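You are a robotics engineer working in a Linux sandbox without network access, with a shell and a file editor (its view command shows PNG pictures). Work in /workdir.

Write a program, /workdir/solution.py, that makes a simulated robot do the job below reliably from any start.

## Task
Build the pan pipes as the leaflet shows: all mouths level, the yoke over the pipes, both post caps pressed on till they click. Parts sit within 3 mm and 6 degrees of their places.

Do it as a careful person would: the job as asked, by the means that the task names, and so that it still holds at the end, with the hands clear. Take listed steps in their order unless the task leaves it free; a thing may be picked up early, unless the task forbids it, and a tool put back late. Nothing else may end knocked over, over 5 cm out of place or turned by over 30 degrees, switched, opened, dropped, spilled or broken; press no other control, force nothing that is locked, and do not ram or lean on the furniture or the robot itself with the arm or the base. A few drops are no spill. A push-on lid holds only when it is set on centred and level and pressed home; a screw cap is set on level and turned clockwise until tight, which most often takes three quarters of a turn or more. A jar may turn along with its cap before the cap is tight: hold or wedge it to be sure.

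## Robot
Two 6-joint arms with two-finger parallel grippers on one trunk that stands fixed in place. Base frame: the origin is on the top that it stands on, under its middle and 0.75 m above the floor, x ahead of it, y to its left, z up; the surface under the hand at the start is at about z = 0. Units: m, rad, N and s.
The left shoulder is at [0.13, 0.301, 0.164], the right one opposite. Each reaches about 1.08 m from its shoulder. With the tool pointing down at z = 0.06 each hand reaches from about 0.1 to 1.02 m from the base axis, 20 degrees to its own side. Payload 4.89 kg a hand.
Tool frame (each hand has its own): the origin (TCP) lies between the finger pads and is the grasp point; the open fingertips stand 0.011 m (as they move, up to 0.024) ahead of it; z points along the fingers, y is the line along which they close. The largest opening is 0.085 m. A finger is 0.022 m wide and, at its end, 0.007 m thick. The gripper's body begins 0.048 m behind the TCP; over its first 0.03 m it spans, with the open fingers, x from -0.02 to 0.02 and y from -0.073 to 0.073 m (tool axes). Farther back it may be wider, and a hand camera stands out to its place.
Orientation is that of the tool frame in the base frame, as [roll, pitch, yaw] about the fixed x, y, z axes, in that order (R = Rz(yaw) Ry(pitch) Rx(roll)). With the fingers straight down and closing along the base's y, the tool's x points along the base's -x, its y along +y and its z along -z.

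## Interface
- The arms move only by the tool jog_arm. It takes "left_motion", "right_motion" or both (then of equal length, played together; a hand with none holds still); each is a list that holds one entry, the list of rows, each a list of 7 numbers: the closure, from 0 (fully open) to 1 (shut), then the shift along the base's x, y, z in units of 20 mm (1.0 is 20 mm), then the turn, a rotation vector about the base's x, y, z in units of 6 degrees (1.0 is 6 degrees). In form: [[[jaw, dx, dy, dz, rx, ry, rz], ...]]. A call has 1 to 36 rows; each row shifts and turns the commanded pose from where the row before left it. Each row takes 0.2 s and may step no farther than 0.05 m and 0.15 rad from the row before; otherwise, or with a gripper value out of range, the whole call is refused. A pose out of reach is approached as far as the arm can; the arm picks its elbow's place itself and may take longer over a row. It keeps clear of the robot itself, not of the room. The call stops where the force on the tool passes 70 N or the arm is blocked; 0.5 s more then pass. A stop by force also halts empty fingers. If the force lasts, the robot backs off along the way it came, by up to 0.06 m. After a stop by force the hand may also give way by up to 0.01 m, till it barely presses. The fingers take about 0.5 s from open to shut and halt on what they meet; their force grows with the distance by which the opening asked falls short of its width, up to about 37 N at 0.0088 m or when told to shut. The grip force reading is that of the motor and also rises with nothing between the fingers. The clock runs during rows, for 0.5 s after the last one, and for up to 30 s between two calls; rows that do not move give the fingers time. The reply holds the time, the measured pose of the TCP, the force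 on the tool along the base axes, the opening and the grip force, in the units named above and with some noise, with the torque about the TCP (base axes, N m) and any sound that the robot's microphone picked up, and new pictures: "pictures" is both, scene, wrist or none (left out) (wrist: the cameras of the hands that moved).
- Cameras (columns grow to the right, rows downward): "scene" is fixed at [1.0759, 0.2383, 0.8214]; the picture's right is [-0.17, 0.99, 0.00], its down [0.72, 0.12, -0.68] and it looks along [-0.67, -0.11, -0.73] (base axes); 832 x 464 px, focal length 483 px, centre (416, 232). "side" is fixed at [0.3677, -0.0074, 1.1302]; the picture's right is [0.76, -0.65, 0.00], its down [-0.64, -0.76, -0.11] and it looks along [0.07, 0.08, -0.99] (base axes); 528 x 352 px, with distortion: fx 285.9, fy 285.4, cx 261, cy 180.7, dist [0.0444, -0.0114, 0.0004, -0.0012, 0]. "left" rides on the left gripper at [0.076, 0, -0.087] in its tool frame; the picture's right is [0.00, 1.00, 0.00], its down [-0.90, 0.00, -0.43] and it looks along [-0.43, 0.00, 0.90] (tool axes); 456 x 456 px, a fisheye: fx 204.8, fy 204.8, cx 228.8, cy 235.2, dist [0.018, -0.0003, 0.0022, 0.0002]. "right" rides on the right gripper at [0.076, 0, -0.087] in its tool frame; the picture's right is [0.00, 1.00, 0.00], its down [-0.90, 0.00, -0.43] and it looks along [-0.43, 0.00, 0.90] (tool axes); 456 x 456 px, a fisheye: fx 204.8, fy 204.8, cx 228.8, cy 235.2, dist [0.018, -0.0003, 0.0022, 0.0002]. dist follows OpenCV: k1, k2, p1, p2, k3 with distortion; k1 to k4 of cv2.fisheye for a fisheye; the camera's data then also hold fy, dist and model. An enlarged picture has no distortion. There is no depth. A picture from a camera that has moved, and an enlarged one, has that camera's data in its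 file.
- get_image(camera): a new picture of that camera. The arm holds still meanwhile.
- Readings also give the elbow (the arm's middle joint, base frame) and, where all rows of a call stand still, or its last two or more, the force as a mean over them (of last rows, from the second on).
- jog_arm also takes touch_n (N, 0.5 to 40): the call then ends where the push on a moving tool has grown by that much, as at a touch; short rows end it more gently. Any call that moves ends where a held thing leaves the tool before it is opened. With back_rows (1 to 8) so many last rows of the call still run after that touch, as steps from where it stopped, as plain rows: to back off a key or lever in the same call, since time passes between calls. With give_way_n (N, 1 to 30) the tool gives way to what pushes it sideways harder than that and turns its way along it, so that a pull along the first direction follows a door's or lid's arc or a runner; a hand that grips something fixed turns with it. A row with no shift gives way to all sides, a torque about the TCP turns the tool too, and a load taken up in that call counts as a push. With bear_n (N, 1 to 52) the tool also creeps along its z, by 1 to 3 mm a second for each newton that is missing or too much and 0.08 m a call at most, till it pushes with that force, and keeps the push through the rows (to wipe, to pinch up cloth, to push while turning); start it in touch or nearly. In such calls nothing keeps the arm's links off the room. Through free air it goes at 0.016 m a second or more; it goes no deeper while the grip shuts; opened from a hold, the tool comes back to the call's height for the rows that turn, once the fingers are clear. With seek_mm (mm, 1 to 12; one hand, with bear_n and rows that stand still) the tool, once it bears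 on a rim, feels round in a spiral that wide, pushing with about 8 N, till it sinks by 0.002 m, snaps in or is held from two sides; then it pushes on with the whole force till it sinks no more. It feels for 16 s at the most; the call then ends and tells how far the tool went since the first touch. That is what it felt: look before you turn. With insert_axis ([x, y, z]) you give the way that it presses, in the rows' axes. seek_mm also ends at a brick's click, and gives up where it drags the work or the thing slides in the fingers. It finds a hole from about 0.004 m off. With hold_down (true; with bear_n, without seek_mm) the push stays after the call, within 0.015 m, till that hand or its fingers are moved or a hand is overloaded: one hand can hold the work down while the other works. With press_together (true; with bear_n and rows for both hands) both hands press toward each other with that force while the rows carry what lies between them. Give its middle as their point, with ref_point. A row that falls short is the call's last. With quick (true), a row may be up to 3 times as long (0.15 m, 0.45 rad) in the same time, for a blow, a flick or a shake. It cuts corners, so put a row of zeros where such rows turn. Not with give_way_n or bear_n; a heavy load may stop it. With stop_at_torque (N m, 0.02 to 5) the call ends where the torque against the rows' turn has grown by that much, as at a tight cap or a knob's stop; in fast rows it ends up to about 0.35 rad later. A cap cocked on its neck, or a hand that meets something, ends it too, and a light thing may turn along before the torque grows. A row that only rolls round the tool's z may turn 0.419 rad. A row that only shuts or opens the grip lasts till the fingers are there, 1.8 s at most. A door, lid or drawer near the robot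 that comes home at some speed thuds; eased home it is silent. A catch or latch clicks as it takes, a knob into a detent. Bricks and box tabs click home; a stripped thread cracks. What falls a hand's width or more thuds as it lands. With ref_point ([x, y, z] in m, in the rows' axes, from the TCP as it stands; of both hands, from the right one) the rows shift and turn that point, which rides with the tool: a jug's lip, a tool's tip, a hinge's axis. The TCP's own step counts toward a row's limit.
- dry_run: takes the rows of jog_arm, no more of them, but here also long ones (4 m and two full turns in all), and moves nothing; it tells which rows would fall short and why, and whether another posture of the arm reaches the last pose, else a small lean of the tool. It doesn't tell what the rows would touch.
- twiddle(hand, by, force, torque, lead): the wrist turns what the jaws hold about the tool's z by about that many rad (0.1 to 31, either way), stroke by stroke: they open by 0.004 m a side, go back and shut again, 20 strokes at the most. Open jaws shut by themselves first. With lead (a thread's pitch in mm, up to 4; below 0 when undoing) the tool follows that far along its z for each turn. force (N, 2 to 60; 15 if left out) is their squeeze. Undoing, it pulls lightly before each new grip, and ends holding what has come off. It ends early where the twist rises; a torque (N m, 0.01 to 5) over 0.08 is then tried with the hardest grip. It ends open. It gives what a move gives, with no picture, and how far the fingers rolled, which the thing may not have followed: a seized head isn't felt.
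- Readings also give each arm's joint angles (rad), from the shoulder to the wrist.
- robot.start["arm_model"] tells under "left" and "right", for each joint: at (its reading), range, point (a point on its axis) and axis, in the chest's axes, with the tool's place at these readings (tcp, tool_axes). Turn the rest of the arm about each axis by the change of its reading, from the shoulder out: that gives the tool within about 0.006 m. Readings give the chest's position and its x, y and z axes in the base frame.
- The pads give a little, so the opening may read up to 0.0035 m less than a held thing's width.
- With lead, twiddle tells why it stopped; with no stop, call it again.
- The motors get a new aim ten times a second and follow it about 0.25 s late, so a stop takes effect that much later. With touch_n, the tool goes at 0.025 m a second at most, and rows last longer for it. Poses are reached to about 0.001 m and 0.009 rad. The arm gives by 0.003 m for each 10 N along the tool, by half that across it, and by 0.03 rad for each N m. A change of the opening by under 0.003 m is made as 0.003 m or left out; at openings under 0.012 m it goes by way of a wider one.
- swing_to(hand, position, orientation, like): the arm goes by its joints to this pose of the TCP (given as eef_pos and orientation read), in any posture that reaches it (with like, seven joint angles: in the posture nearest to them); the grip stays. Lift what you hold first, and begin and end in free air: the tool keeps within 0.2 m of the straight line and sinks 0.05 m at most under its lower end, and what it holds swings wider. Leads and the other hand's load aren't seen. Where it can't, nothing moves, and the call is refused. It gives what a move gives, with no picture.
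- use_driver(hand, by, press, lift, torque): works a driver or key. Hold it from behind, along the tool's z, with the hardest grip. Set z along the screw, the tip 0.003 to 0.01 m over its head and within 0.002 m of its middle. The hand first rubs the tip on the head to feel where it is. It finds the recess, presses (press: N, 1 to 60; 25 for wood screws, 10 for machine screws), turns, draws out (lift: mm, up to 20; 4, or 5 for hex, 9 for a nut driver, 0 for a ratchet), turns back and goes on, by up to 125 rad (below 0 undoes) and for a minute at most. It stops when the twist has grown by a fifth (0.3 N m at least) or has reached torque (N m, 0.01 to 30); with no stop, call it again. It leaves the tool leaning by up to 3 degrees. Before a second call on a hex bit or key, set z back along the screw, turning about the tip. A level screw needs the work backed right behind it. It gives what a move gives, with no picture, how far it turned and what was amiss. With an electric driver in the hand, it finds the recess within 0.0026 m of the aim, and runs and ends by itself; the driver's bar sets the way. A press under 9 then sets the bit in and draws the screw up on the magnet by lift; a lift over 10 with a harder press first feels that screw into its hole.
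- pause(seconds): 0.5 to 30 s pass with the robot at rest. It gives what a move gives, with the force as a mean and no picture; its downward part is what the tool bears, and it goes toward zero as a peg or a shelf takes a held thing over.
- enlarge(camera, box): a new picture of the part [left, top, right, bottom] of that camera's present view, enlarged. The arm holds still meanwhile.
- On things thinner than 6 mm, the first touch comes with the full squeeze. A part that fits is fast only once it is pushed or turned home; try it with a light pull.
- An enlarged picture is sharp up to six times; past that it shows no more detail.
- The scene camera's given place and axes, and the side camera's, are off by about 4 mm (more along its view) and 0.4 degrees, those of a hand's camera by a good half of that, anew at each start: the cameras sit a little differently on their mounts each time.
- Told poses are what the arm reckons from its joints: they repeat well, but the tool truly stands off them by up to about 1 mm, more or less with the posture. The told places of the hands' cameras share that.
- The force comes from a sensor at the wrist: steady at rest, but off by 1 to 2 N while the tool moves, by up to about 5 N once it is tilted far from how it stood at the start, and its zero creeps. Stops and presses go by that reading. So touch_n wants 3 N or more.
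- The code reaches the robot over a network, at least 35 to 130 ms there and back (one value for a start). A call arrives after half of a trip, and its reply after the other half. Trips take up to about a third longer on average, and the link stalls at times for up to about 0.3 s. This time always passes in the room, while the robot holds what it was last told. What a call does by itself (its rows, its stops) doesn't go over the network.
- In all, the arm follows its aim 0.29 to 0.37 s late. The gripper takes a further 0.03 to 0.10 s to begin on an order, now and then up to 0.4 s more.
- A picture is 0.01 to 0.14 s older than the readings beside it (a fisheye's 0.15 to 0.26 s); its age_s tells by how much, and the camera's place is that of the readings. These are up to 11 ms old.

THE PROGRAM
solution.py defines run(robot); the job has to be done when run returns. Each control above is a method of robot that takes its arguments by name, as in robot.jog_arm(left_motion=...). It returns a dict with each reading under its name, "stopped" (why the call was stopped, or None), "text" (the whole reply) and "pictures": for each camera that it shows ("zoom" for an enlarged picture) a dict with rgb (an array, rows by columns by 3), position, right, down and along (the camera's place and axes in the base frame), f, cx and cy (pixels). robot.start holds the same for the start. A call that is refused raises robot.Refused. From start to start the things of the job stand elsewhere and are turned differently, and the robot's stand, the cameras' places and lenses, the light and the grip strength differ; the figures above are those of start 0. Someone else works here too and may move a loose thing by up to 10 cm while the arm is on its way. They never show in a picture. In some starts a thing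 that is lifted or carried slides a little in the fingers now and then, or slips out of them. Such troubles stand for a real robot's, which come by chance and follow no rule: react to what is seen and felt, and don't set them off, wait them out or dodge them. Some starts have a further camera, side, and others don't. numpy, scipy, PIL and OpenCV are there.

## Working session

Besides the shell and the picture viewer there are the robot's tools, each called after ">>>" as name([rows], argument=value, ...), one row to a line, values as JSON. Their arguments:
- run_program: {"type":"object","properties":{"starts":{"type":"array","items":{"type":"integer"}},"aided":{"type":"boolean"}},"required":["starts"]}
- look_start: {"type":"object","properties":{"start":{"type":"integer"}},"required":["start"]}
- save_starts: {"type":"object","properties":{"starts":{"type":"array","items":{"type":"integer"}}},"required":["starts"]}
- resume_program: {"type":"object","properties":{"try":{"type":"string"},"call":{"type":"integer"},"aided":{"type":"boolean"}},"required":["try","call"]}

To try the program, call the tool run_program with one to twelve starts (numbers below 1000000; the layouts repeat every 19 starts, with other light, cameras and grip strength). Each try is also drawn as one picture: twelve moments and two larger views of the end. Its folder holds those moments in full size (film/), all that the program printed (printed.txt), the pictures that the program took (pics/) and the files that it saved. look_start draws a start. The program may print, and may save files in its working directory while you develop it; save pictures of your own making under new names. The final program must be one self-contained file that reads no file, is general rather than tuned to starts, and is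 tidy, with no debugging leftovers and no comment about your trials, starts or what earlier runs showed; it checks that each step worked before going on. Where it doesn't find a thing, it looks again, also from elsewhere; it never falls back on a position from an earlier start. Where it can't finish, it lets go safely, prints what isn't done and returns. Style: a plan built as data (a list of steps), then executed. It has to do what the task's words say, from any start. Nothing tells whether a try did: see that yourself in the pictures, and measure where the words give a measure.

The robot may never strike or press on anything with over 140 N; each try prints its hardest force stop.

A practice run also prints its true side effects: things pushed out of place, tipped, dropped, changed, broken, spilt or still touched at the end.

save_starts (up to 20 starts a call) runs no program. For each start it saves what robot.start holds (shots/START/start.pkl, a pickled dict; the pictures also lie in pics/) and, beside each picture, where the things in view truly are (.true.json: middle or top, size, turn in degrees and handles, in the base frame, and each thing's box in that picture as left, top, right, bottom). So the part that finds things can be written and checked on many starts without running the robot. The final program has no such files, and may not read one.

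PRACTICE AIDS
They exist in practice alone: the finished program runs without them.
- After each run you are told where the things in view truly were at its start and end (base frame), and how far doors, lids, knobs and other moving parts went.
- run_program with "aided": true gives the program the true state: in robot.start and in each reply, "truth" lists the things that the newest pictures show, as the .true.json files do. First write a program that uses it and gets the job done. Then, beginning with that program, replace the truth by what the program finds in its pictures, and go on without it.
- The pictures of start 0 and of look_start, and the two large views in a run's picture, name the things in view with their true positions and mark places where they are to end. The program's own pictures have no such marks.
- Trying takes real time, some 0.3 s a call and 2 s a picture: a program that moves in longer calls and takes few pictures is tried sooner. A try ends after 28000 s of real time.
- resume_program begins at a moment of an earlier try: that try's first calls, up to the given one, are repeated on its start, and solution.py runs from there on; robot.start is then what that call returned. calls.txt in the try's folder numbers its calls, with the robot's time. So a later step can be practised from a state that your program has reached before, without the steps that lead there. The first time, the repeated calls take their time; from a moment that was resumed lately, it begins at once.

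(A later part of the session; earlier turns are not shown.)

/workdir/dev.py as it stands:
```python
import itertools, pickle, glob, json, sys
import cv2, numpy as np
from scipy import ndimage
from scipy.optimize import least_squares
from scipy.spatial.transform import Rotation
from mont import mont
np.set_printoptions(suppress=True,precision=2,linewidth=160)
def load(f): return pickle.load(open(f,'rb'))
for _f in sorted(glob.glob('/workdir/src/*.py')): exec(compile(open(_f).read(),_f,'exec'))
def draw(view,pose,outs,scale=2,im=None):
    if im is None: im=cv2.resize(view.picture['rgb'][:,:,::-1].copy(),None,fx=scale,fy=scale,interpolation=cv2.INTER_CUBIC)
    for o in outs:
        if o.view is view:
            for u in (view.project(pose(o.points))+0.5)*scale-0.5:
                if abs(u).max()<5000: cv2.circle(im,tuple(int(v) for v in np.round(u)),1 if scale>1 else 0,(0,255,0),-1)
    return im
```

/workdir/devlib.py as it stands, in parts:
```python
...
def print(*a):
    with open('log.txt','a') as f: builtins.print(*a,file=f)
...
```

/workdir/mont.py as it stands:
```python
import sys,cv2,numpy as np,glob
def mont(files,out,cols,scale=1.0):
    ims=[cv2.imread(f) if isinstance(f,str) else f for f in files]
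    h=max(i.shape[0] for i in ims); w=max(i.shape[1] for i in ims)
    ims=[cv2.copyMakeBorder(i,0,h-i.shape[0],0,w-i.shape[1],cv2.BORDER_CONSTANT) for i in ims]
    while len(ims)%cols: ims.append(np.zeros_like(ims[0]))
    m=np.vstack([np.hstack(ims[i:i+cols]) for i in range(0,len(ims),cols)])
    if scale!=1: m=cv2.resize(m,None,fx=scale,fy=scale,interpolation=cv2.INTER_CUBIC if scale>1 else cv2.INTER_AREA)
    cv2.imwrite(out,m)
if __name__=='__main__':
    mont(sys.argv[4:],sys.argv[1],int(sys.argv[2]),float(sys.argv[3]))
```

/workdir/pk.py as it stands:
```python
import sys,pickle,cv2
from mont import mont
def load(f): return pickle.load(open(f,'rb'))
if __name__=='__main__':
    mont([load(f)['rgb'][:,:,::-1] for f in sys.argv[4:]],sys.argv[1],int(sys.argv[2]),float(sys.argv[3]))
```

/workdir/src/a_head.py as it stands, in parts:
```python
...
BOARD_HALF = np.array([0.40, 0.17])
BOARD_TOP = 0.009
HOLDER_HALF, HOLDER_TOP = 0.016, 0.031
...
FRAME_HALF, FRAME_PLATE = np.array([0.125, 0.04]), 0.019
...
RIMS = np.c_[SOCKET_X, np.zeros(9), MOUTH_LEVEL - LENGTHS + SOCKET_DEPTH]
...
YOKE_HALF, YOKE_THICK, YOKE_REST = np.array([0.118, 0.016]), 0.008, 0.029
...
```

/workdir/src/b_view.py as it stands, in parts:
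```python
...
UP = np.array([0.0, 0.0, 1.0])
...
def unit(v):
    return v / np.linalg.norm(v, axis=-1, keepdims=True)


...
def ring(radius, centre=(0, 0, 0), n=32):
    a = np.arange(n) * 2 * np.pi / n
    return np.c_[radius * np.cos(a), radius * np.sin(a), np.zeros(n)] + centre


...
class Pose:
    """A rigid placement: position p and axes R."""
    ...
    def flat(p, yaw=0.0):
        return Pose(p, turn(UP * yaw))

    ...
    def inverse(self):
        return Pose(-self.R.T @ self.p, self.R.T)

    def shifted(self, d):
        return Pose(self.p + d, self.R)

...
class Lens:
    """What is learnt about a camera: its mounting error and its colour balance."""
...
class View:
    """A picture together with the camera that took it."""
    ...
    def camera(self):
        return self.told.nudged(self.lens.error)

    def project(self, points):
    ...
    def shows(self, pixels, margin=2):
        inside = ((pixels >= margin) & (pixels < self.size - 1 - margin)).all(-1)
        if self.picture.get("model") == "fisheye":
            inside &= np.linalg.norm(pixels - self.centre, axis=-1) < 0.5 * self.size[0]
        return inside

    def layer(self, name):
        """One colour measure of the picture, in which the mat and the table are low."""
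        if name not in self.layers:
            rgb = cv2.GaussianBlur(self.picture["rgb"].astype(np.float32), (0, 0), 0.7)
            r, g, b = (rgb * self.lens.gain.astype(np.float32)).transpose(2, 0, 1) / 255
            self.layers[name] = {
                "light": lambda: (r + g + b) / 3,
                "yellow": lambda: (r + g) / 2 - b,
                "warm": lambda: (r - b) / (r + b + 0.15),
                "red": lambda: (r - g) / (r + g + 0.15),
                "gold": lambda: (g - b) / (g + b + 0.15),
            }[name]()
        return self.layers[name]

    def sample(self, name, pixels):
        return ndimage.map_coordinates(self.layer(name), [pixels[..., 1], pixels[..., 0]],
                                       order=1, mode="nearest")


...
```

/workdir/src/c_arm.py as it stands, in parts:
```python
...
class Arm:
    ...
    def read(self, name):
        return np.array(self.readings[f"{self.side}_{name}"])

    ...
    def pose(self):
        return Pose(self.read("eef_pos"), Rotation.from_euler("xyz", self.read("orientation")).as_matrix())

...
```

View /workdir/v/t.png

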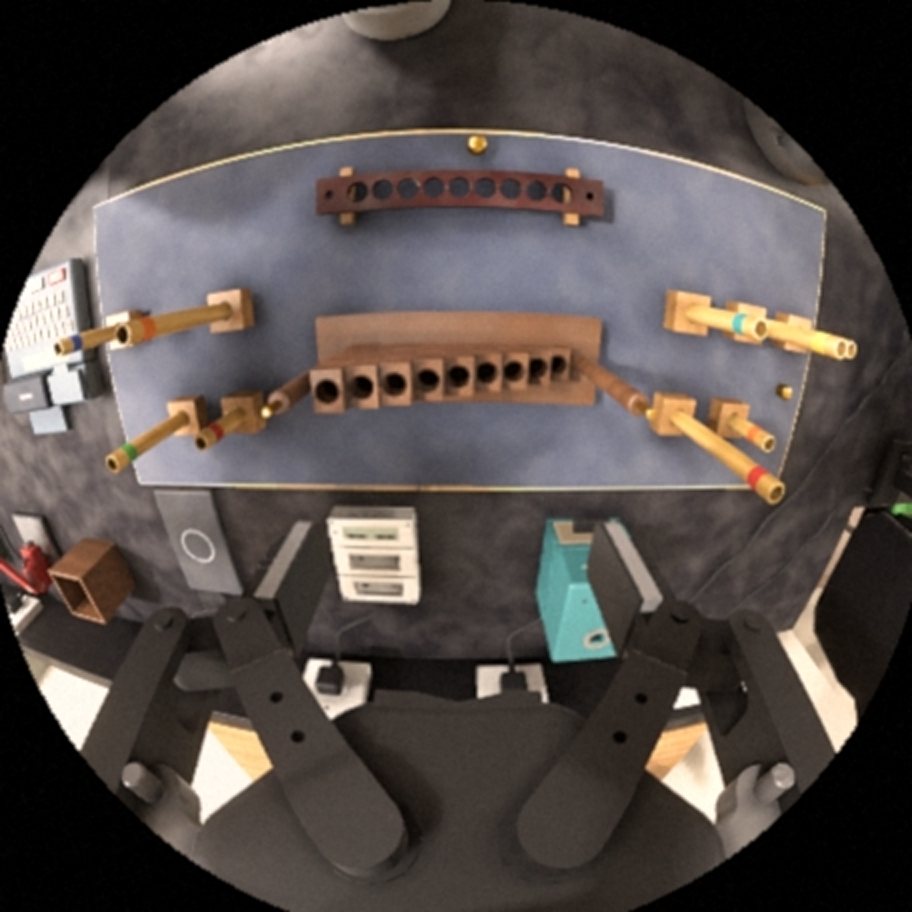

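```bash
cd /workdir && cat > src/d_find.py <<'E'
# ---------------------------------------------------------------- finding the parts from afar

MAT_COLOUR = np.array([110.0, 116.0, 132.0])


class Grid:
    """A level raster, on which views are laid over one another."""

    def __init__(self, pose, half, cell):
        x, y = np.meshgrid(*(np.arange(-h, h + cell / 2, cell) for h in half), indexing="ij")
        self.pose, self.cell = pose, cell
        self.points = pose(np.stack([x, y, 0 * x], -1)) * [1, 1, 0]

    def stack(self, views, layer, height):
        """The layer in each view, as if all lay at the height; NaN where a view doesn't show the place."""
        sheets = []
        for view in views:
            pixels = view.project(self.points + UP * height)
            sheets.append(np.where(view.clear(pixels), view.sample(layer, pixels), np.nan))
        return np.array(sheets, np.float32)

    def near(self, pose, half):
        return (abs(pose.inverse()(self.points)[..., :2]) < half).all(-1)

    def mean(self, values, mask):
        """The mean of the known values under the mask, moved to each cell; NaN where few are known."""
        known, kernel = np.isfinite(values), mask.astype(np.float32) / mask.sum()
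        total, share = (cv2.filter2D(v.astype(np.float32), -1, kernel, borderType=cv2.BORDER_CONSTANT)
                        for v in (np.where(known, values, 0), known))
        return np.where(share > 0.4, total / np.maximum(share, 0.4), np.nan)

    def stencil(self, radius, yaw=0.0):
        n = int(np.ceil(radius / self.cell))
        x, y = np.mgrid[-n:n + 1, -n:n + 1] * self.cell
        return x * np.cos(yaw) + y * np.sin(yaw), y * np.cos(yaw) - x * np.sin(yaw)

    def rectangle(self, values, half, band):
        """The place where a rectangle stands out most from the band round it, and by how much."""
        best, contrast = None, -np.inf
        for yaw in np.radians(np.arange(-90, 90, 3)):
            x, y = self.stencil(np.linalg.norm(half + band), yaw)
            beyond = np.maximum(abs(x) - half[0], abs(y) - half[1])
            score = np.nan_to_num(self.mean(values, beyond < 0) - self.mean(values, (beyond > 0) & (beyond < band)), nan=-1)
            if score.max() > contrast:
                best, contrast = Pose.flat(self.points.reshape(-1, 3)[score.argmax()], self.pose.yaw + yaw), score.max()
        return best, contrast

    def spots(self, values, inner, outer, least):
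        """The middles of small round things that stand out by at least so much, the plainest first."""
        distance = np.hypot(*self.stencil(outer))
        score = np.nan_to_num(self.mean(values, distance < inner)
                              - self.mean(values, (distance > outer - 0.004) & (distance <= outer)), nan=-1)
        peaks = (score == ndimage.maximum_filter(score, footprint=distance < outer)) & (score > least)
        return self.points[peaks][np.argsort(-score[peaks])]


def ranked(sheets, share):
    """For each cell, the value that this share of the views which show it fall short of."""
    count = np.isfinite(sheets).sum(0)
    index = np.round(share * np.maximum(count - 1, 0)).astype(int)
    return np.take_along_axis(np.sort(sheets, 0), index[None], 0)[0]


def find_board(views):
    """The blue mat that the kit is laid out on."""
    grid = Grid(Pose((0.45, 0.1, 0)), (0.45, 0.9), 0.01)
    sheets = -grid.stack(views, "warm", BOARD_TOP)
    sheets -= np.array([np.nanmedian(s) if np.isfinite(s).any() else 0 for s in sheets])[:, None, None]
    board, contrast = grid.rectangle(np.clip(ranked(sheets, 0.6), -0.06, 0.06), BOARD_HALF, 0.04)
    return board if contrast > 0.03 else None


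def balance(views, board):
    """Sets the camera's gains so that the mat gets its known colour."""
    points = Grid(board, BOARD_HALF - 0.02, 0.01).points.reshape(-1, 3) + UP * BOARD_TOP
    colours = []
    for view in views:
        pixels = view.project(points)
        u = pixels[view.clear(pixels)].round().astype(int)
        colours.append(view.picture["rgb"][u[:, 1], u[:, 0]].astype(float))
        view.layers.clear()
    colours = np.vstack(colours)
    blue = colours[:, 2] / (colours[:, 0] + 10)
    views[0].lens.gain = MAT_COLOUR / np.median(colours[blue > np.quantile(blue, 0.3)], 0)


def floor_at(board, point):
    return BOARD_TOP if (abs(board.inverse()(point)[:2]) < BOARD_HALF + 0.002).all() else 0.0


def find_frame(views, board):
    grid = Grid(board, BOARD_HALF + 0.05, 0.003)
    frame, contrast = grid.rectangle(np.clip(ranked(grid.stack(views, "warm", FRAME_PLATE), 0.3), -0.05, 0.1), FRAME_HALF, 0.015)
    if contrast < 0.06:
        return None

    def darkness(pose):
        middles, rims = pose(RIMS), pose(RIMS[:, None] + [(0, -0.011, 0), (0, 0.011, 0)])
        return sum(((view.sample("light", view.project(rims)).mean(1) - view.sample("light", view.project(middles)))
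                    * view.clear(view.project(middles))).sum() for view in views)

    shifts = [(dx, dy, 0) for dx in np.arange(-2, 3) * 0.003 for dy in np.arange(-2, 3) * 0.003]
    return max((frame * Pose.flat(shift, yaw) for shift in shifts for yaw in (0, np.pi)), key=darkness)


def find_yoke(views, board, frame):
    grid = Grid(board, BOARD_HALF + 0.12, 0.003)
    values = np.clip(ranked(grid.stack(views, "red", YOKE_REST), 0.6), -0.03, 0.1)
    values[grid.near(frame, FRAME_HALF + 0.01)] = np.nan
    yoke, contrast = grid.rectangle(values, YOKE_HALF, 0.012)
    return yoke.shifted(UP * YOKE_REST) if contrast > 0.025 else None


def find_mouth(views, foot):
    """The middle of the mouth of the pipe that stands at the foot, and how plainly it shows."""
    offsets = Grid(Pose(foot), (0.004, 0.004), 0.001).points.reshape(-1, 1, 3)
    middles = offsets + UP * np.arange(0.075, 0.205, 0.001)[:, None]
    scores = []
    for view in sorted(views, key=lambda v: np.linalg.norm((v.camera.p - foot)[:2]))[:3]:
        rim, bore = (view.sample("yellow", view.project(middles[:, :, None] + ring(r, n=n))) for r, n in ((0.007, 12), (0.002, 3)))
        scores.append(np.sort(rim, -1)[..., :8].mean(-1) - bore.mean(-1))
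    score = np.mean(scores, 0)
    return middles.reshape(-1, 3)[score.argmax()], score.max()


def find_pipes(views, board, frame):
    """The mouths of the pipes that stand outside the frame, the longest pipe first."""
    grid = Grid(board, BOARD_HALF + 0.12, 0.002)
    values = np.mean([ranked(grid.stack(views, "gold", z), 0.15) for z in (0.040, 0.052, 0.064)], 0)
    feet = [p for p in grid.spots(values, 0.006, 0.018, 0.07)
            if (abs(frame.inverse()(p)[:2]) > FRAME_HALF).any()]
    mouths = [mouth for mouth, score in (find_mouth(views, foot) for foot in feet[:16]) if score > 0.04]
    return sorted(mouths, key=lambda mouth: floor_at(board, mouth) - mouth[2])


def find_caps(views, board):
    """Places where something small and golden lies, the plainest first."""
    grid = Grid(board, BOARD_HALF + 0.14, 0.002)
    values = ranked(grid.stack(views, "gold", 0.016), 0.4)
    return [p + UP * floor_at(board, p) for p in grid.spots(values, 0.006, 0.017, 0.07)]


E
python3 - <<'E'
import re
s=open('/workdir/src/b_view.py').read()
s=s.replace('''    def layer(self, name):''','''    def clear(self, pixels):
        """Which pixels show the room, and not the camera's own hand."""
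        return self.shows(pixels, 4) & ((pixels[..., 1] < self.centre[1] + 20) | (self.picture.get("model") != "fisheye"))

    def layer(self, name):''')
open('/workdir/src/b_view.py','w').write(s)
E
cat >> dev.py <<'E'
Y0={0:.06,2:.26}
for s in (3,4,11,18):Y0[s]=.11
for s in (5,6,8,10,13,14,16):Y0[s]=.16
for s in (1,7,9,12,15,17):Y0[s]=.31
E
cat > /tmp/s3.py <<'E'
exec(open('/workdir/dev.py').read())
import time
for s in range(19):
    st=load(f'shots/{s}/start.pkl')
    views=[View(p,Lens()) for k,p in st['pictures'].items()]
    t=time.time()
    grid = Grid(Pose((0.45, 0.1, 0)), (0.45, 0.9), 0.01)
    sheets = -grid.stack(views, "warm", BOARD_TOP)
    sheets -= np.array([np.nanmedian(s) if np.isfinite(s).any() else 0 for s in sheets])[:, None, None]
    b, contrast = grid.rectangle(np.clip(ranked(sheets, 0.6), -0.06, 0.06), BOARD_HALF, 0.04)
    print(s,list(st['pictures']),(b.p[:2]-[.325,Y0[s]])*1000,np.degrees(b.yaw),round(float(contrast),3),round(time.time()-t,2))
E
python3 /tmp/s3.py
```

```text
0 ['scene', 'right', 'left', 'side'] [  5. -10.] -89.99999999999999 0.033 0.34
1 ['scene', 'right', 'left', 'side'] [-5. 10.] -89.99999999999999 0.039 0.32
2 ['scene', 'right', 'left', 'side'] [-5. 10.] -87.0 0.035 0.33
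3 ['scene', 'right', 'left', 'side'] [-5. 10.] -89.99999999999999 0.031 0.33
4 ['scene', 'right', 'left', 'side'] [ -5. -10.] -89.99999999999999 0.035 0.32
5 ['scene', 'right', 'left', 'side'] [485.  80.] -6.000000000000001 0.037 0.33
6 ['scene', 'right', 'left', 'side'] [-5.  0.] -89.99999999999999 0.039 0.33
7 ['scene', 'right', 'left', 'side'] [385. 370.] 87.0 0.034 0.33
8 ['scene', 'right', 'left', 'side'] [-5. 10.] -89.99999999999999 0.038 0.33
9 ['scene', 'right', 'left', 'side'] [-15.  10.] -89.99999999999999 0.039 0.33
10 ['scene', 'right', 'left', 'side'] [-5. 10.] -89.99999999999999 0.036 0.32
11 ['scene', 'right', 'left', 'side'] [-225.  500.] -87.0 0.039 0.33
12 ['scene', 'right', 'left', 'side'] [-155.  -30.] -78.0 0.032 0.33
13 ['scene', 'right', 'left', 'side'] [-5. 10.] -89.99999999999999 0.04 0.33
14 ['scene', 'right', 'left', 'side'] [-325.  460.] 81.0 0.037 0.33
15 ['scene', 'right', 'left', 'side'] [-215.  310.] -81.0 0.043 0.32
16 ['scene', 'right', 'left', 'side'] [  5. -10.] -89.99999999999999 0.037 0.32
17 ['scene', 'right', 'left', 'side'] [-15.   0.] -89.99999999999999 0.038 0.32
18 ['scene', 'right', 'left', 'side'] [   5. -520.] -89.99999999999999 0.031 0.33
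```

```bash
cd /workdir && cat > /tmp/s4.py <<'E'
exec(open('/workdir/dev.py').read())
rows=[]
grid = Grid(Pose((0.45, 0.1, 0)), (0.45, 0.9), 0.01)
def show(v,lo,hi): return np.nan_to_num(np.clip((v-lo)/(hi-lo),0,1),nan=0.0)*255
for s in (5,7,11,14,18):
    st=load(f'shots/{s}/start.pkl')
    views=[View(p,Lens()) for k,p in st['pictures'].items()]
    sheets = -grid.stack(views, "warm", BOARD_TOP)
    sheets -= np.array([np.nanmedian(s) if np.isfinite(s).any() else 0 for s in sheets])[:, None, None]
    rows.append(np.hstack([show(x,-.1,.15) for x in sheets]))
r=[]
for s in (0,4,12,13):
    v=View(load(f'runs/010_start{s}/survey.pkl')[0],Lens())
    x=-grid.stack([v],'warm',BOARD_TOP)[0]; r.append(show(x-np.nanmedian(x),-.1,.15))
    b, contrast = grid.rectangle(np.clip(x-np.nanmedian(x), -0.06, 0.06), BOARD_HALF, 0.04)
    print(s,(b.p[:2]-[.325,Y0[s]])*1000,np.degrees(b.yaw),contrast)
rows.append(np.hstack(r))
cv2.imwrite('v/t.png',cv2.resize(np.vstack(rows).astype(np.uint8),None,fx=2,fy=2,interpolation=cv2.INTER_NEAREST))
E
python3 /tmp/s4.py
```

```text
0 [ -95. -410.] -78.0 0.045488007
4 [ -75. -510.] -78.0 0.04095785
12 [-325.  320.] -15.000000000000002 0.03607
13 [5. 0.] -87.0 0.03566739
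```

View /workdir/v/t.png

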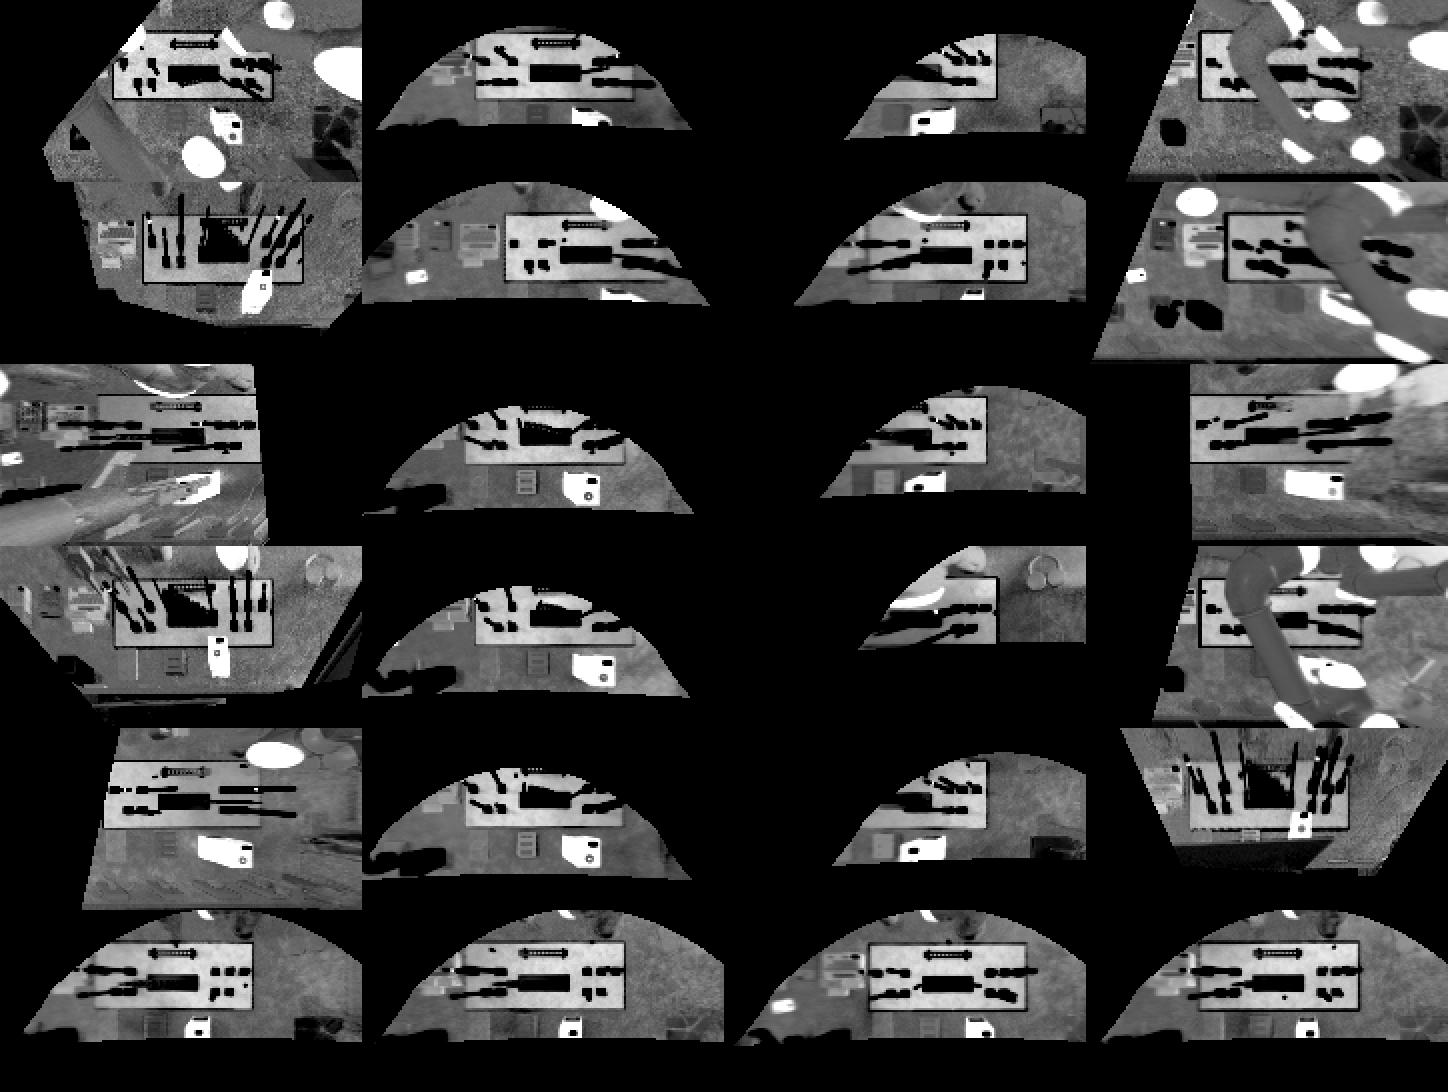

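```bash
cd /workdir && python3 - <<'E'
s=open('/workdir/src/d_find.py').read()
old=s[s.index("    sheets = -grid.stack(views, \"warm\", BOARD_TOP)"):s.index("def balance")]
new='''    votes = []
    for warmth in grid.stack(views, "warm", BOARD_TOP):
        if np.isfinite(warmth).any():
            blue = np.nanquantile(warmth, 0.6) - warmth
            votes.append(np.where(np.isfinite(blue) & (blue > -0.07), (blue > 0.045) & (blue < 0.2), np.nan))
    board, contrast = grid.rectangle(np.nan_to_num(ranked(np.array(votes), 0.6), nan=0.4), BOARD_HALF, 0.04)
    return board if contrast > 0.4 else None


'''
s=s.replace(old,new)
open('/workdir/src/d_find.py','w').write(s)
E
cat > /tmp/s3.py <<'E'
exec(open('/workdir/dev.py').read())
import time
_r=Grid.rectangle
def rect(self,*a):
    r=_r(self,*a); global C; C=round(float(r[1]),3); return r
Grid.rectangle=rect
for s in range(19):
    st=load(f'shots/{s}/start.pkl')
    views=[View(p,Lens()) for k,p in st['pictures'].items() if k!='side']
    b=find_board(views)
    print(s,b and ((b.p[:2]-[.325,Y0[s]])*1000,round(np.degrees(b.yaw))),C)
for s in (0,4,12,13):
    L=Lens(); views=[View(p,L) for p in load(f'runs/010_start{s}/survey.pkl')]
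    tr=load(f'runs/010_start{s}/truth.pkl')
    t=time.time()
    b=find_board(views[:1]); print('start',s,(b.p[:2]-[.325,Y0[s]])*1000,round(np.degrees(b.yaw)),C)
    balance(views,b); print(' gain',L.gain)
    f=find_frame(views,b); print(' frame',(f.p[:2]-[.36,Y0[s]])*1000,round(np.degrees(f.yaw)),C)
    y=find_yoke(views,b,f); print(' yoke',y and ((y.p[:2]-[.215,Y0[s]])*1000,round(np.degrees(y.yaw))),C)
    P=find_pipes(views,b,f); print(' n pipes',len(P),time.time()-t)
    T=[np.r_[t['centre'][:2],t['foot_top_z'][1]] for t in tr if t['name'].endswith(' pipe')]
    print(np.array([(p-t)*1000 for p,t in zip(P,T)]).T)
    caps=find_caps(views,b); T=[t['centre'] for t in tr if t['name']=='post cap']
    print(' caps',len(caps),[(i,(c-t)[:2]*1000) for t in T for i,c in enumerate(caps) if np.linalg.norm((c-t)[:2])<.02])
E
python3 /tmp/s3.py
```

```text
0 (array([ 5., 20.]), -90) 0.71
1 (array([ 5., 10.]), -90) 0.776
2 (array([5., 0.]), -90) 0.734
3 (array([-5., 10.]), -90) 0.733
4 (array([ 5., 10.]), -90) 0.749
5 (array([-5., 10.]), -90) 0.703
6 (array([ 5., 10.]), -90) 0.756
7 (array([ 5., 10.]), -90) 0.753
8 (array([-5., 10.]), -90) 0.723
9 (array([-5., 10.]), -90) 0.68
10 (array([-5., 10.]), -90) 0.77
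11 (array([-5.,  0.]), -90) 0.607
12 (array([-5., 10.]), -90) 0.765
13 (array([-5., 10.]), -90) 0.764
14 (array([-5., 10.]), -90) 0.64
15 (array([5., 0.]), -90) 0.758
16 (array([ 5., 10.]), -90) 0.744
17 (array([5., 0.]), -90) 0.728
18 (array([-5.,  0.]), -90) 0.753
start 0 [ 5. 10.] -90 0.681
 gain [0.93 1.   1.04]
 frame [-1.  7.] -90 0.127
 yoke (array([5., 5.]), -90) 0.077
 n pipes 1 2.6161205768585205
[[ -99.]
 [-557.]
 [ -99.]]
 caps 34 [(0, array([ 1., -1.])), (1, array([1., 6.]))]
start 4 [ 5. 10.] -90 0.705
 gain [1.07 0.97 0.94]
 frame [-1.  4.] -90 0.133
 yoke (array([ 2., -1.]), -90) 0.079
 n pipes 4 2.8104867935180664
[[-102.   96.    0. -100.]
 [-430.    6. -628.  626.]
 [  11.  -16.  -59.  -64.]]
 caps 41 [(1, array([ 0., -1.])), (0, array([0., 1.]))]
start 12 [15. 20.] -90 0.702
 gain [1.09 1.08 1.07]
 frame [6. 8.] -90 0.133
 yoke (array([9., 3.]), -90) 0.086
 n pipes 3 2.869882583618164
[[ -95.    8.    7.]
 [ -27.  425. -624.]
 [ -51.  -75.  -68.]]
 caps 29 [(26, array([11., -2.])), (0, array([7., 7.]))]
start 13 [ 5. 20.] -90 0.691
 gain [1.38 1.4  1.4 ]
 frame [-1.  2.] -90 0.132
 yoke (array([2., 0.]), -90) 0.084
 n pipes 4 2.8052492141723633
[[-101.   97.    1.  -99.]
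 [-429.    8. -624.  628.]
 [  12.  -10.  -53.  -63.]]
 caps 50 [(0, array([0., 1.])), (1, array([1., 2.]))]
```

```bash
cd /workdir && cat > /tmp/s5.py <<'E'
exec(open('/workdir/dev.py').read())
def show(v,lo,hi): return np.nan_to_num(np.clip((v-lo)/(hi-lo),0,1),nan=0.0)*255
rows=[]
for s in (0,12):
    L=Lens(); views=[View(p,L) for p in load(f'runs/010_start{s}/survey.pkl')]
    b=find_board(views[:1]); balance(views,b); f=find_frame(views,b)
    grid = Grid(b, BOARD_HALF + 0.06, 0.002)
    values = np.mean([ranked(grid.stack(views, "gold", z), 0.15) for z in (0.040, 0.052, 0.064)], 0)
    v2=ranked(grid.stack(views, "gold", 0.016), 0.4)
    rows.append(np.hstack([show(values.T,-.1,.35),show(v2.T,-.1,.35)]))
    feet = [p for p in grid.spots(values, 0.006, 0.018, 0.07)]
    for p in feet[:12]: print(p*1000,find_mouth(views,p)[0]*1000,round(find_mouth(views,p)[1],3))
cv2.imwrite('v/t.png',cv2.resize(np.vstack(rows).astype(np.uint8),None,fx=1.6,fy=1.6,interpolation=cv2.INTER_CUBIC))
E
python3 /tmp/s5.py
```

```text
[312. 402.   0.] [308. 406.  78.] 0.027
[ 304. -150.    0.] [ 301. -148.  199.] 0.033
[ 306. -284.    0.] [ 306. -287.   84.] 0.05
[ 404. -220.    0.] [ 400. -224.  168.] 0.013
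[410. 348.   0.] [414. 344. 186.] 0.002
[ 400. -138.    0.] [ 402. -142.  151.] 0.033
[310. 344.   0.] [314. 348. 204.] 0.006
[410. 262.   0.] [411. 258. 192.] 0.005
[308. 280.   0.] [309. 277. 150.] 0.01
[362. 170.   0.] [366. 172. 197.] 0.006
[312. 656.   0.] [312. 660.  75.] 0.023
[412. 604.   0.] [408. 608. 156.] 0.002
[312. -30.   0.] [312. -34.  81.] 0.1
[412.  34.   0.] [408.  31. 159.] 0.019
[310.  92.   0.] [308.  88. 195.] 0.008
[314. 490.   0.] [310. 493. 132.] 0.062
[308. 600.   0.] [309. 601. 162.] 0.023
[404. 512.   0.] [406. 516. 204.] 0.001
[312. 524.   0.] [313. 525.  90.] 0.076
[314. 576.   0.] [315. 580. 191.] 0.007
[414. 546.   0.] [410. 548. 111.] 0.027
[408. 116.   0.] [404. 114. 186.] 0.003
```

View /workdir/v/t.png

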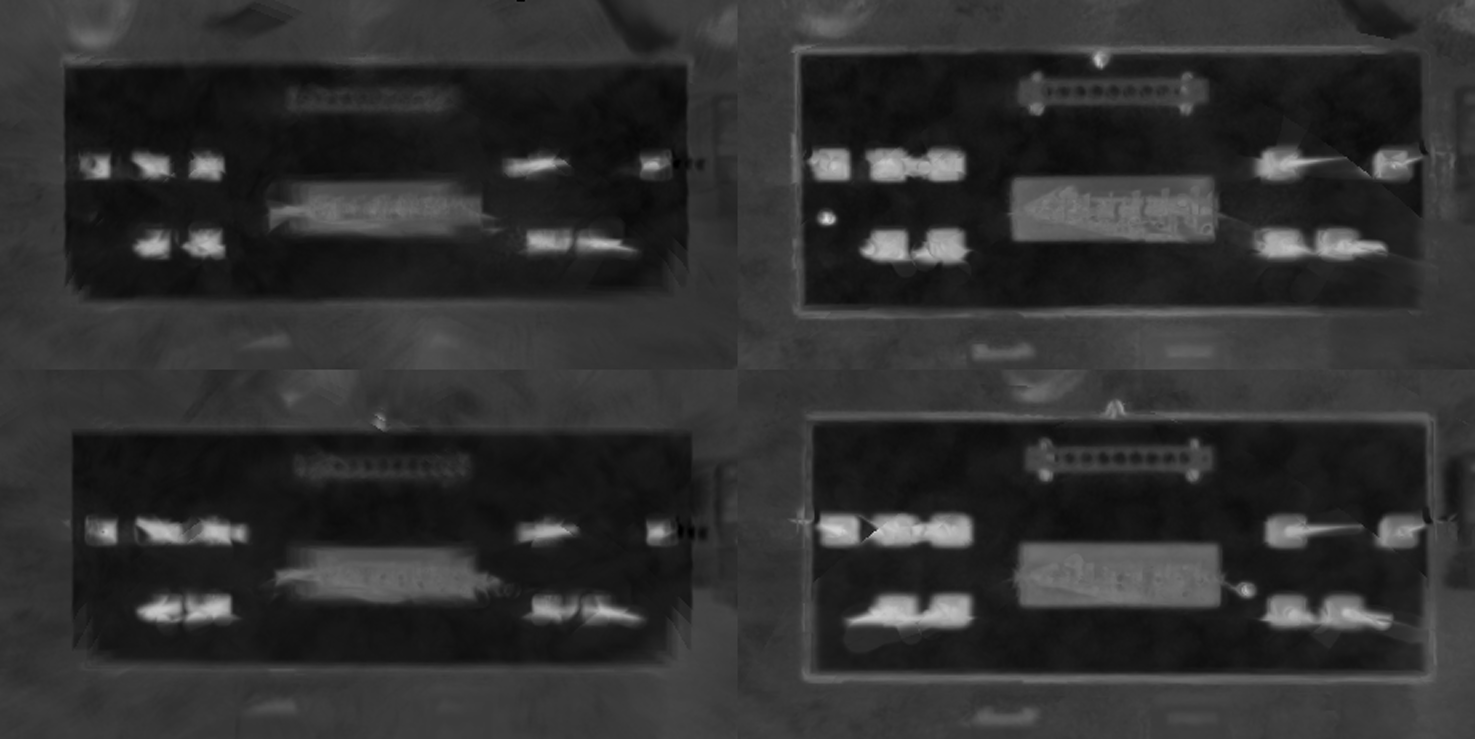

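```bash
cd /workdir && python3 - <<'E'
s=open('/workdir/src/d_find.py').read()
old=s[s.index("def find_mouth"):s.index("def find_caps")]
new='''def mouth_score(views, middles):
    """How much the places look like a pipe's mouth, in the three views that see them most steeply."""
    scores, slants = [], []
    for view in views:
        bore, rim = view.project(middles), view.project(middles[..., None, :] + ring(0.007, n=8))
        bright = np.sort(view.sample("light", rim), -1)[..., :6].mean(-1)
        golden = np.clip(np.sort(view.sample("gold", rim), -1)[..., :6].mean(-1) / 0.15, 0, 1)
        scores.append(golden * (bright - view.sample("light", bore)) / (bright + 0.1) * view.clear(bore))
        slants.append(np.where(view.clear(bore), unit(middles - view.camera.p)[..., 2], 0))
    return np.take_along_axis(np.array(scores), np.argsort(slants, 0)[:3], 0).mean(0)


def find_pipes(views, board, frame):
    """The mouths of the pipes that stand outside the frame, the longest pipe first."""
    grid = Grid(board, BOARD_HALF + 0.12, 0.002)
    golden = ranked(grid.stack(views, "gold", HOLDER_TOP), 0.4) > 0.15
    places = grid.points[ndimage.binary_dilation(golden, iterations=2) & ~grid.near(frame, FRAME_HALF)]
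    middles = places[:, None] + UP * np.arange(0.072, 0.2, 0.003)[:, None]
    scores, mouths = mouth_score(views, middles), []
    while scores.size and scores.max() > 0.2:
        rough = middles.reshape(-1, 3)[scores.argmax()]
        scores[np.linalg.norm(places - rough * [1, 1, 0], axis=1) < 0.03] = 0
        fine = rough + np.mgrid[-2:3, -2:3, -4:5].reshape(3, -1).T * 0.0007
        mouths.append(fine[mouth_score(views, fine).argmax()])
        print("mouth", rough * 1000, mouth_score(views, fine).max())
    return sorted(mouths, key=lambda mouth: floor_at(board, mouth) - mouth[2])


'''
s=s.replace(old,new)
open('/workdir/src/d_find.py','w').write(s)
s=open('/tmp/s3.py').read()
s=s.replace("for s in range(19):","for s in range(0):")
open('/tmp/s3.py','w').write(s)
E
python3 /tmp/s3.py
```

```text
start 0 [ 5. 10.] -90 0.681
 gain [0.93 1.   1.04]
 frame [-1.  7.] -90 0.127
 yoke (array([5., 5.]), -90) 0.077
mouth [306. 412.  96.] 0.52814716
mouth [306. 342. 138.] 0.49182525
mouth [404. 270. 174.] 0.48615387
mouth [406. 340.  81.] 0.49819538
mouth [ 308. -148.  159.] 0.4954352
mouth [306. 272. 120.] 0.4791572
mouth [ 406. -150.   93.] 0.45017087
mouth [ 404. -218.  135.] 0.3649733
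mouth [ 304. -288.  108.] 0.34793603
 n pipes 9 3.1926872730255127
[[ -0.3   1.6   1.   -0.3   1.   -1.    1.    0.3   0.3]
 [  0.    1.3   2.    0.6   1.3   2.    1.3   0.7   0.7]
 [ -9.   -7.4 -11.   -7.7 -10.1  -6.6  -8.6  -8.7 -10.3]]
 caps 34 [(0, array([ 1., -1.])), (1, array([1., 6.]))]
start 4 [ 5. 10.] -90 0.705
 gain [1.07 0.97 0.94]
 frame [-1.  4.] -90 0.133
 yoke (array([ 2., -1.]), -90) 0.079
mouth [304. 460. 102.] 0.6104776
mouth [ 404. -100.   99.] 0.56566006
mouth [404. 318. 180.] 0.60454917
mouth [304. 390. 144.] 0.5701365
mouth [304. 320. 123.] 0.5743523
mouth [ 304. -240.  114.] 0.524731
mouth [404. 390.  87.] 0.44301417
mouth [ 404. -170.  141.] 0.44124594
mouth [ 306. -100.  162.] 0.38623628
 n pipes 9 3.3243563175201416
[[-1.7  0.3 -1.  -1.  -0.3  0.4 -1.  -1.  -1. ]
 [-0.6  0.   0.   0.  -0.7  0.7 -0.7 -0.7 -0.7]
 [-3.7 -3.7 -6.4 -1.7 -5.7 -0.6 -4.  -2.7 -5. ]]
 caps 41 [(1, array([ 0., -1.])), (0, array([0., 1.]))]
start 12 [15. 20.] -90 0.702
 gain [1.09 1.08 1.07]
 frame [6. 8.] -90 0.133
 yoke (array([9., 3.]), -90) 0.086
mouth [410. 522. 174.] 0.46899977
mouth [410. 104.  93.] 0.42521167
mouth [310. 594. 138.] 0.42602876
mouth [310. 662.  99.] 0.39743116
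mouth [310. 524. 120.] 0.40578368
mouth [312. -36. 108.] 0.36702976
mouth [410. 594.  81.] 0.33341315
mouth [410.  34. 132.] 0.31982827
mouth [312. 104. 156.] 0.3134875
 n pipes 9 3.1876704692840576
[[  5.    7.    5.7   5.7   5.7   6.3   5.    5.7   5.7]
 [  2.7   4.    2.6   4.    3.3   4.    2.7   4.    3.3]
 [ -9.   -9.7  -8.9 -10.   -9.4  -8.7  -7.7  -8.7 -10.3]]
 caps 29 [(26, array([11., -2.])), (0, array([7., 7.]))]
start 13 [ 5. 20.] -90 0.691
 gain [1.38 1.4  1.4 ]
 frame [-1.  2.] -90 0.132
 yoke (array([2., 0.]), -90) 0.084
mouth [304. 440. 147.] 0.573189
mouth [404. 370. 183.] 0.56628495
mouth [304. 510. 105.] 0.52119064
mouth [306. 370. 126.] 0.5176895
mouth [404. -50. 102.] 0.5262982
mouth [404. 440.  93.] 0.45703912
mouth [ 306. -188.  117.] 0.42704725
mouth [ 404. -118.  141.] 0.41706538
mouth [306. -50. 165.] 0.37220463
 n pipes 9 3.2700462341308594
[[-0.3  0.3 -0.3 -0.3  0.3  1.  -1.  -0.3 -0.3]
 [ 0.   0.7  0.7  1.3  0.   1.3  0.7  0.7  0.7]
 [-0.7 -0.7 -2.  -0.3 -3.4 -0.4 -2.4  0.3 -1.1]]
 caps 50 [(0, array([0., 1.])), (1, array([1., 2.]))]
```

```bash
cd /workdir && sed -i '/print("mouth"/d' src/d_find.py
ls runs/009_start18 runs/004_start18 runs/003_start18 | tr '\n' ' '; python3 pk.py v/t.png 3 0.8 runs/009_start18/h0.pkl runs/009_start18/h1.pkl runs/004_start18/h0.pkl runs/004_start18/h1.pkl runs/004_start18/h2.pkl runs/003_start18/c0.pkl
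```

```text
runs/003_start18: a0.pkl a1.pkl a10.pkl a11.pkl a12.pkl a13.pkl a2.pkl a3.pkl a4.pkl a5.pkl a6.pkl a7.pkl a8.pkl a9.pkl c0.pkl calls.txt film film.png g0.pkl g1.pkl g2.pkl p0.pkl pics printed.txt solution.py y0.pkl y1.pkl  runs/004_start18: calls.txt film film.png h0.pkl h1.pkl h2.pkl k0.pkl k1.pkl k2.pkl k3.pkl k4.pkl k5.pkl k6.pkl k7.pkl k8.pkl pics printed.txt s0.pkl s1.pkl solution.py  runs/009_start18: calls.txt film film.png h0.pkl h1.pkl h10.pkl h11.pkl h12.pkl h2.pkl h3.pkl h4.pkl h5.pkl h6.pkl h7.pkl h8.pkl h9.pkl log.txt pics printed.txt solution.py 
```

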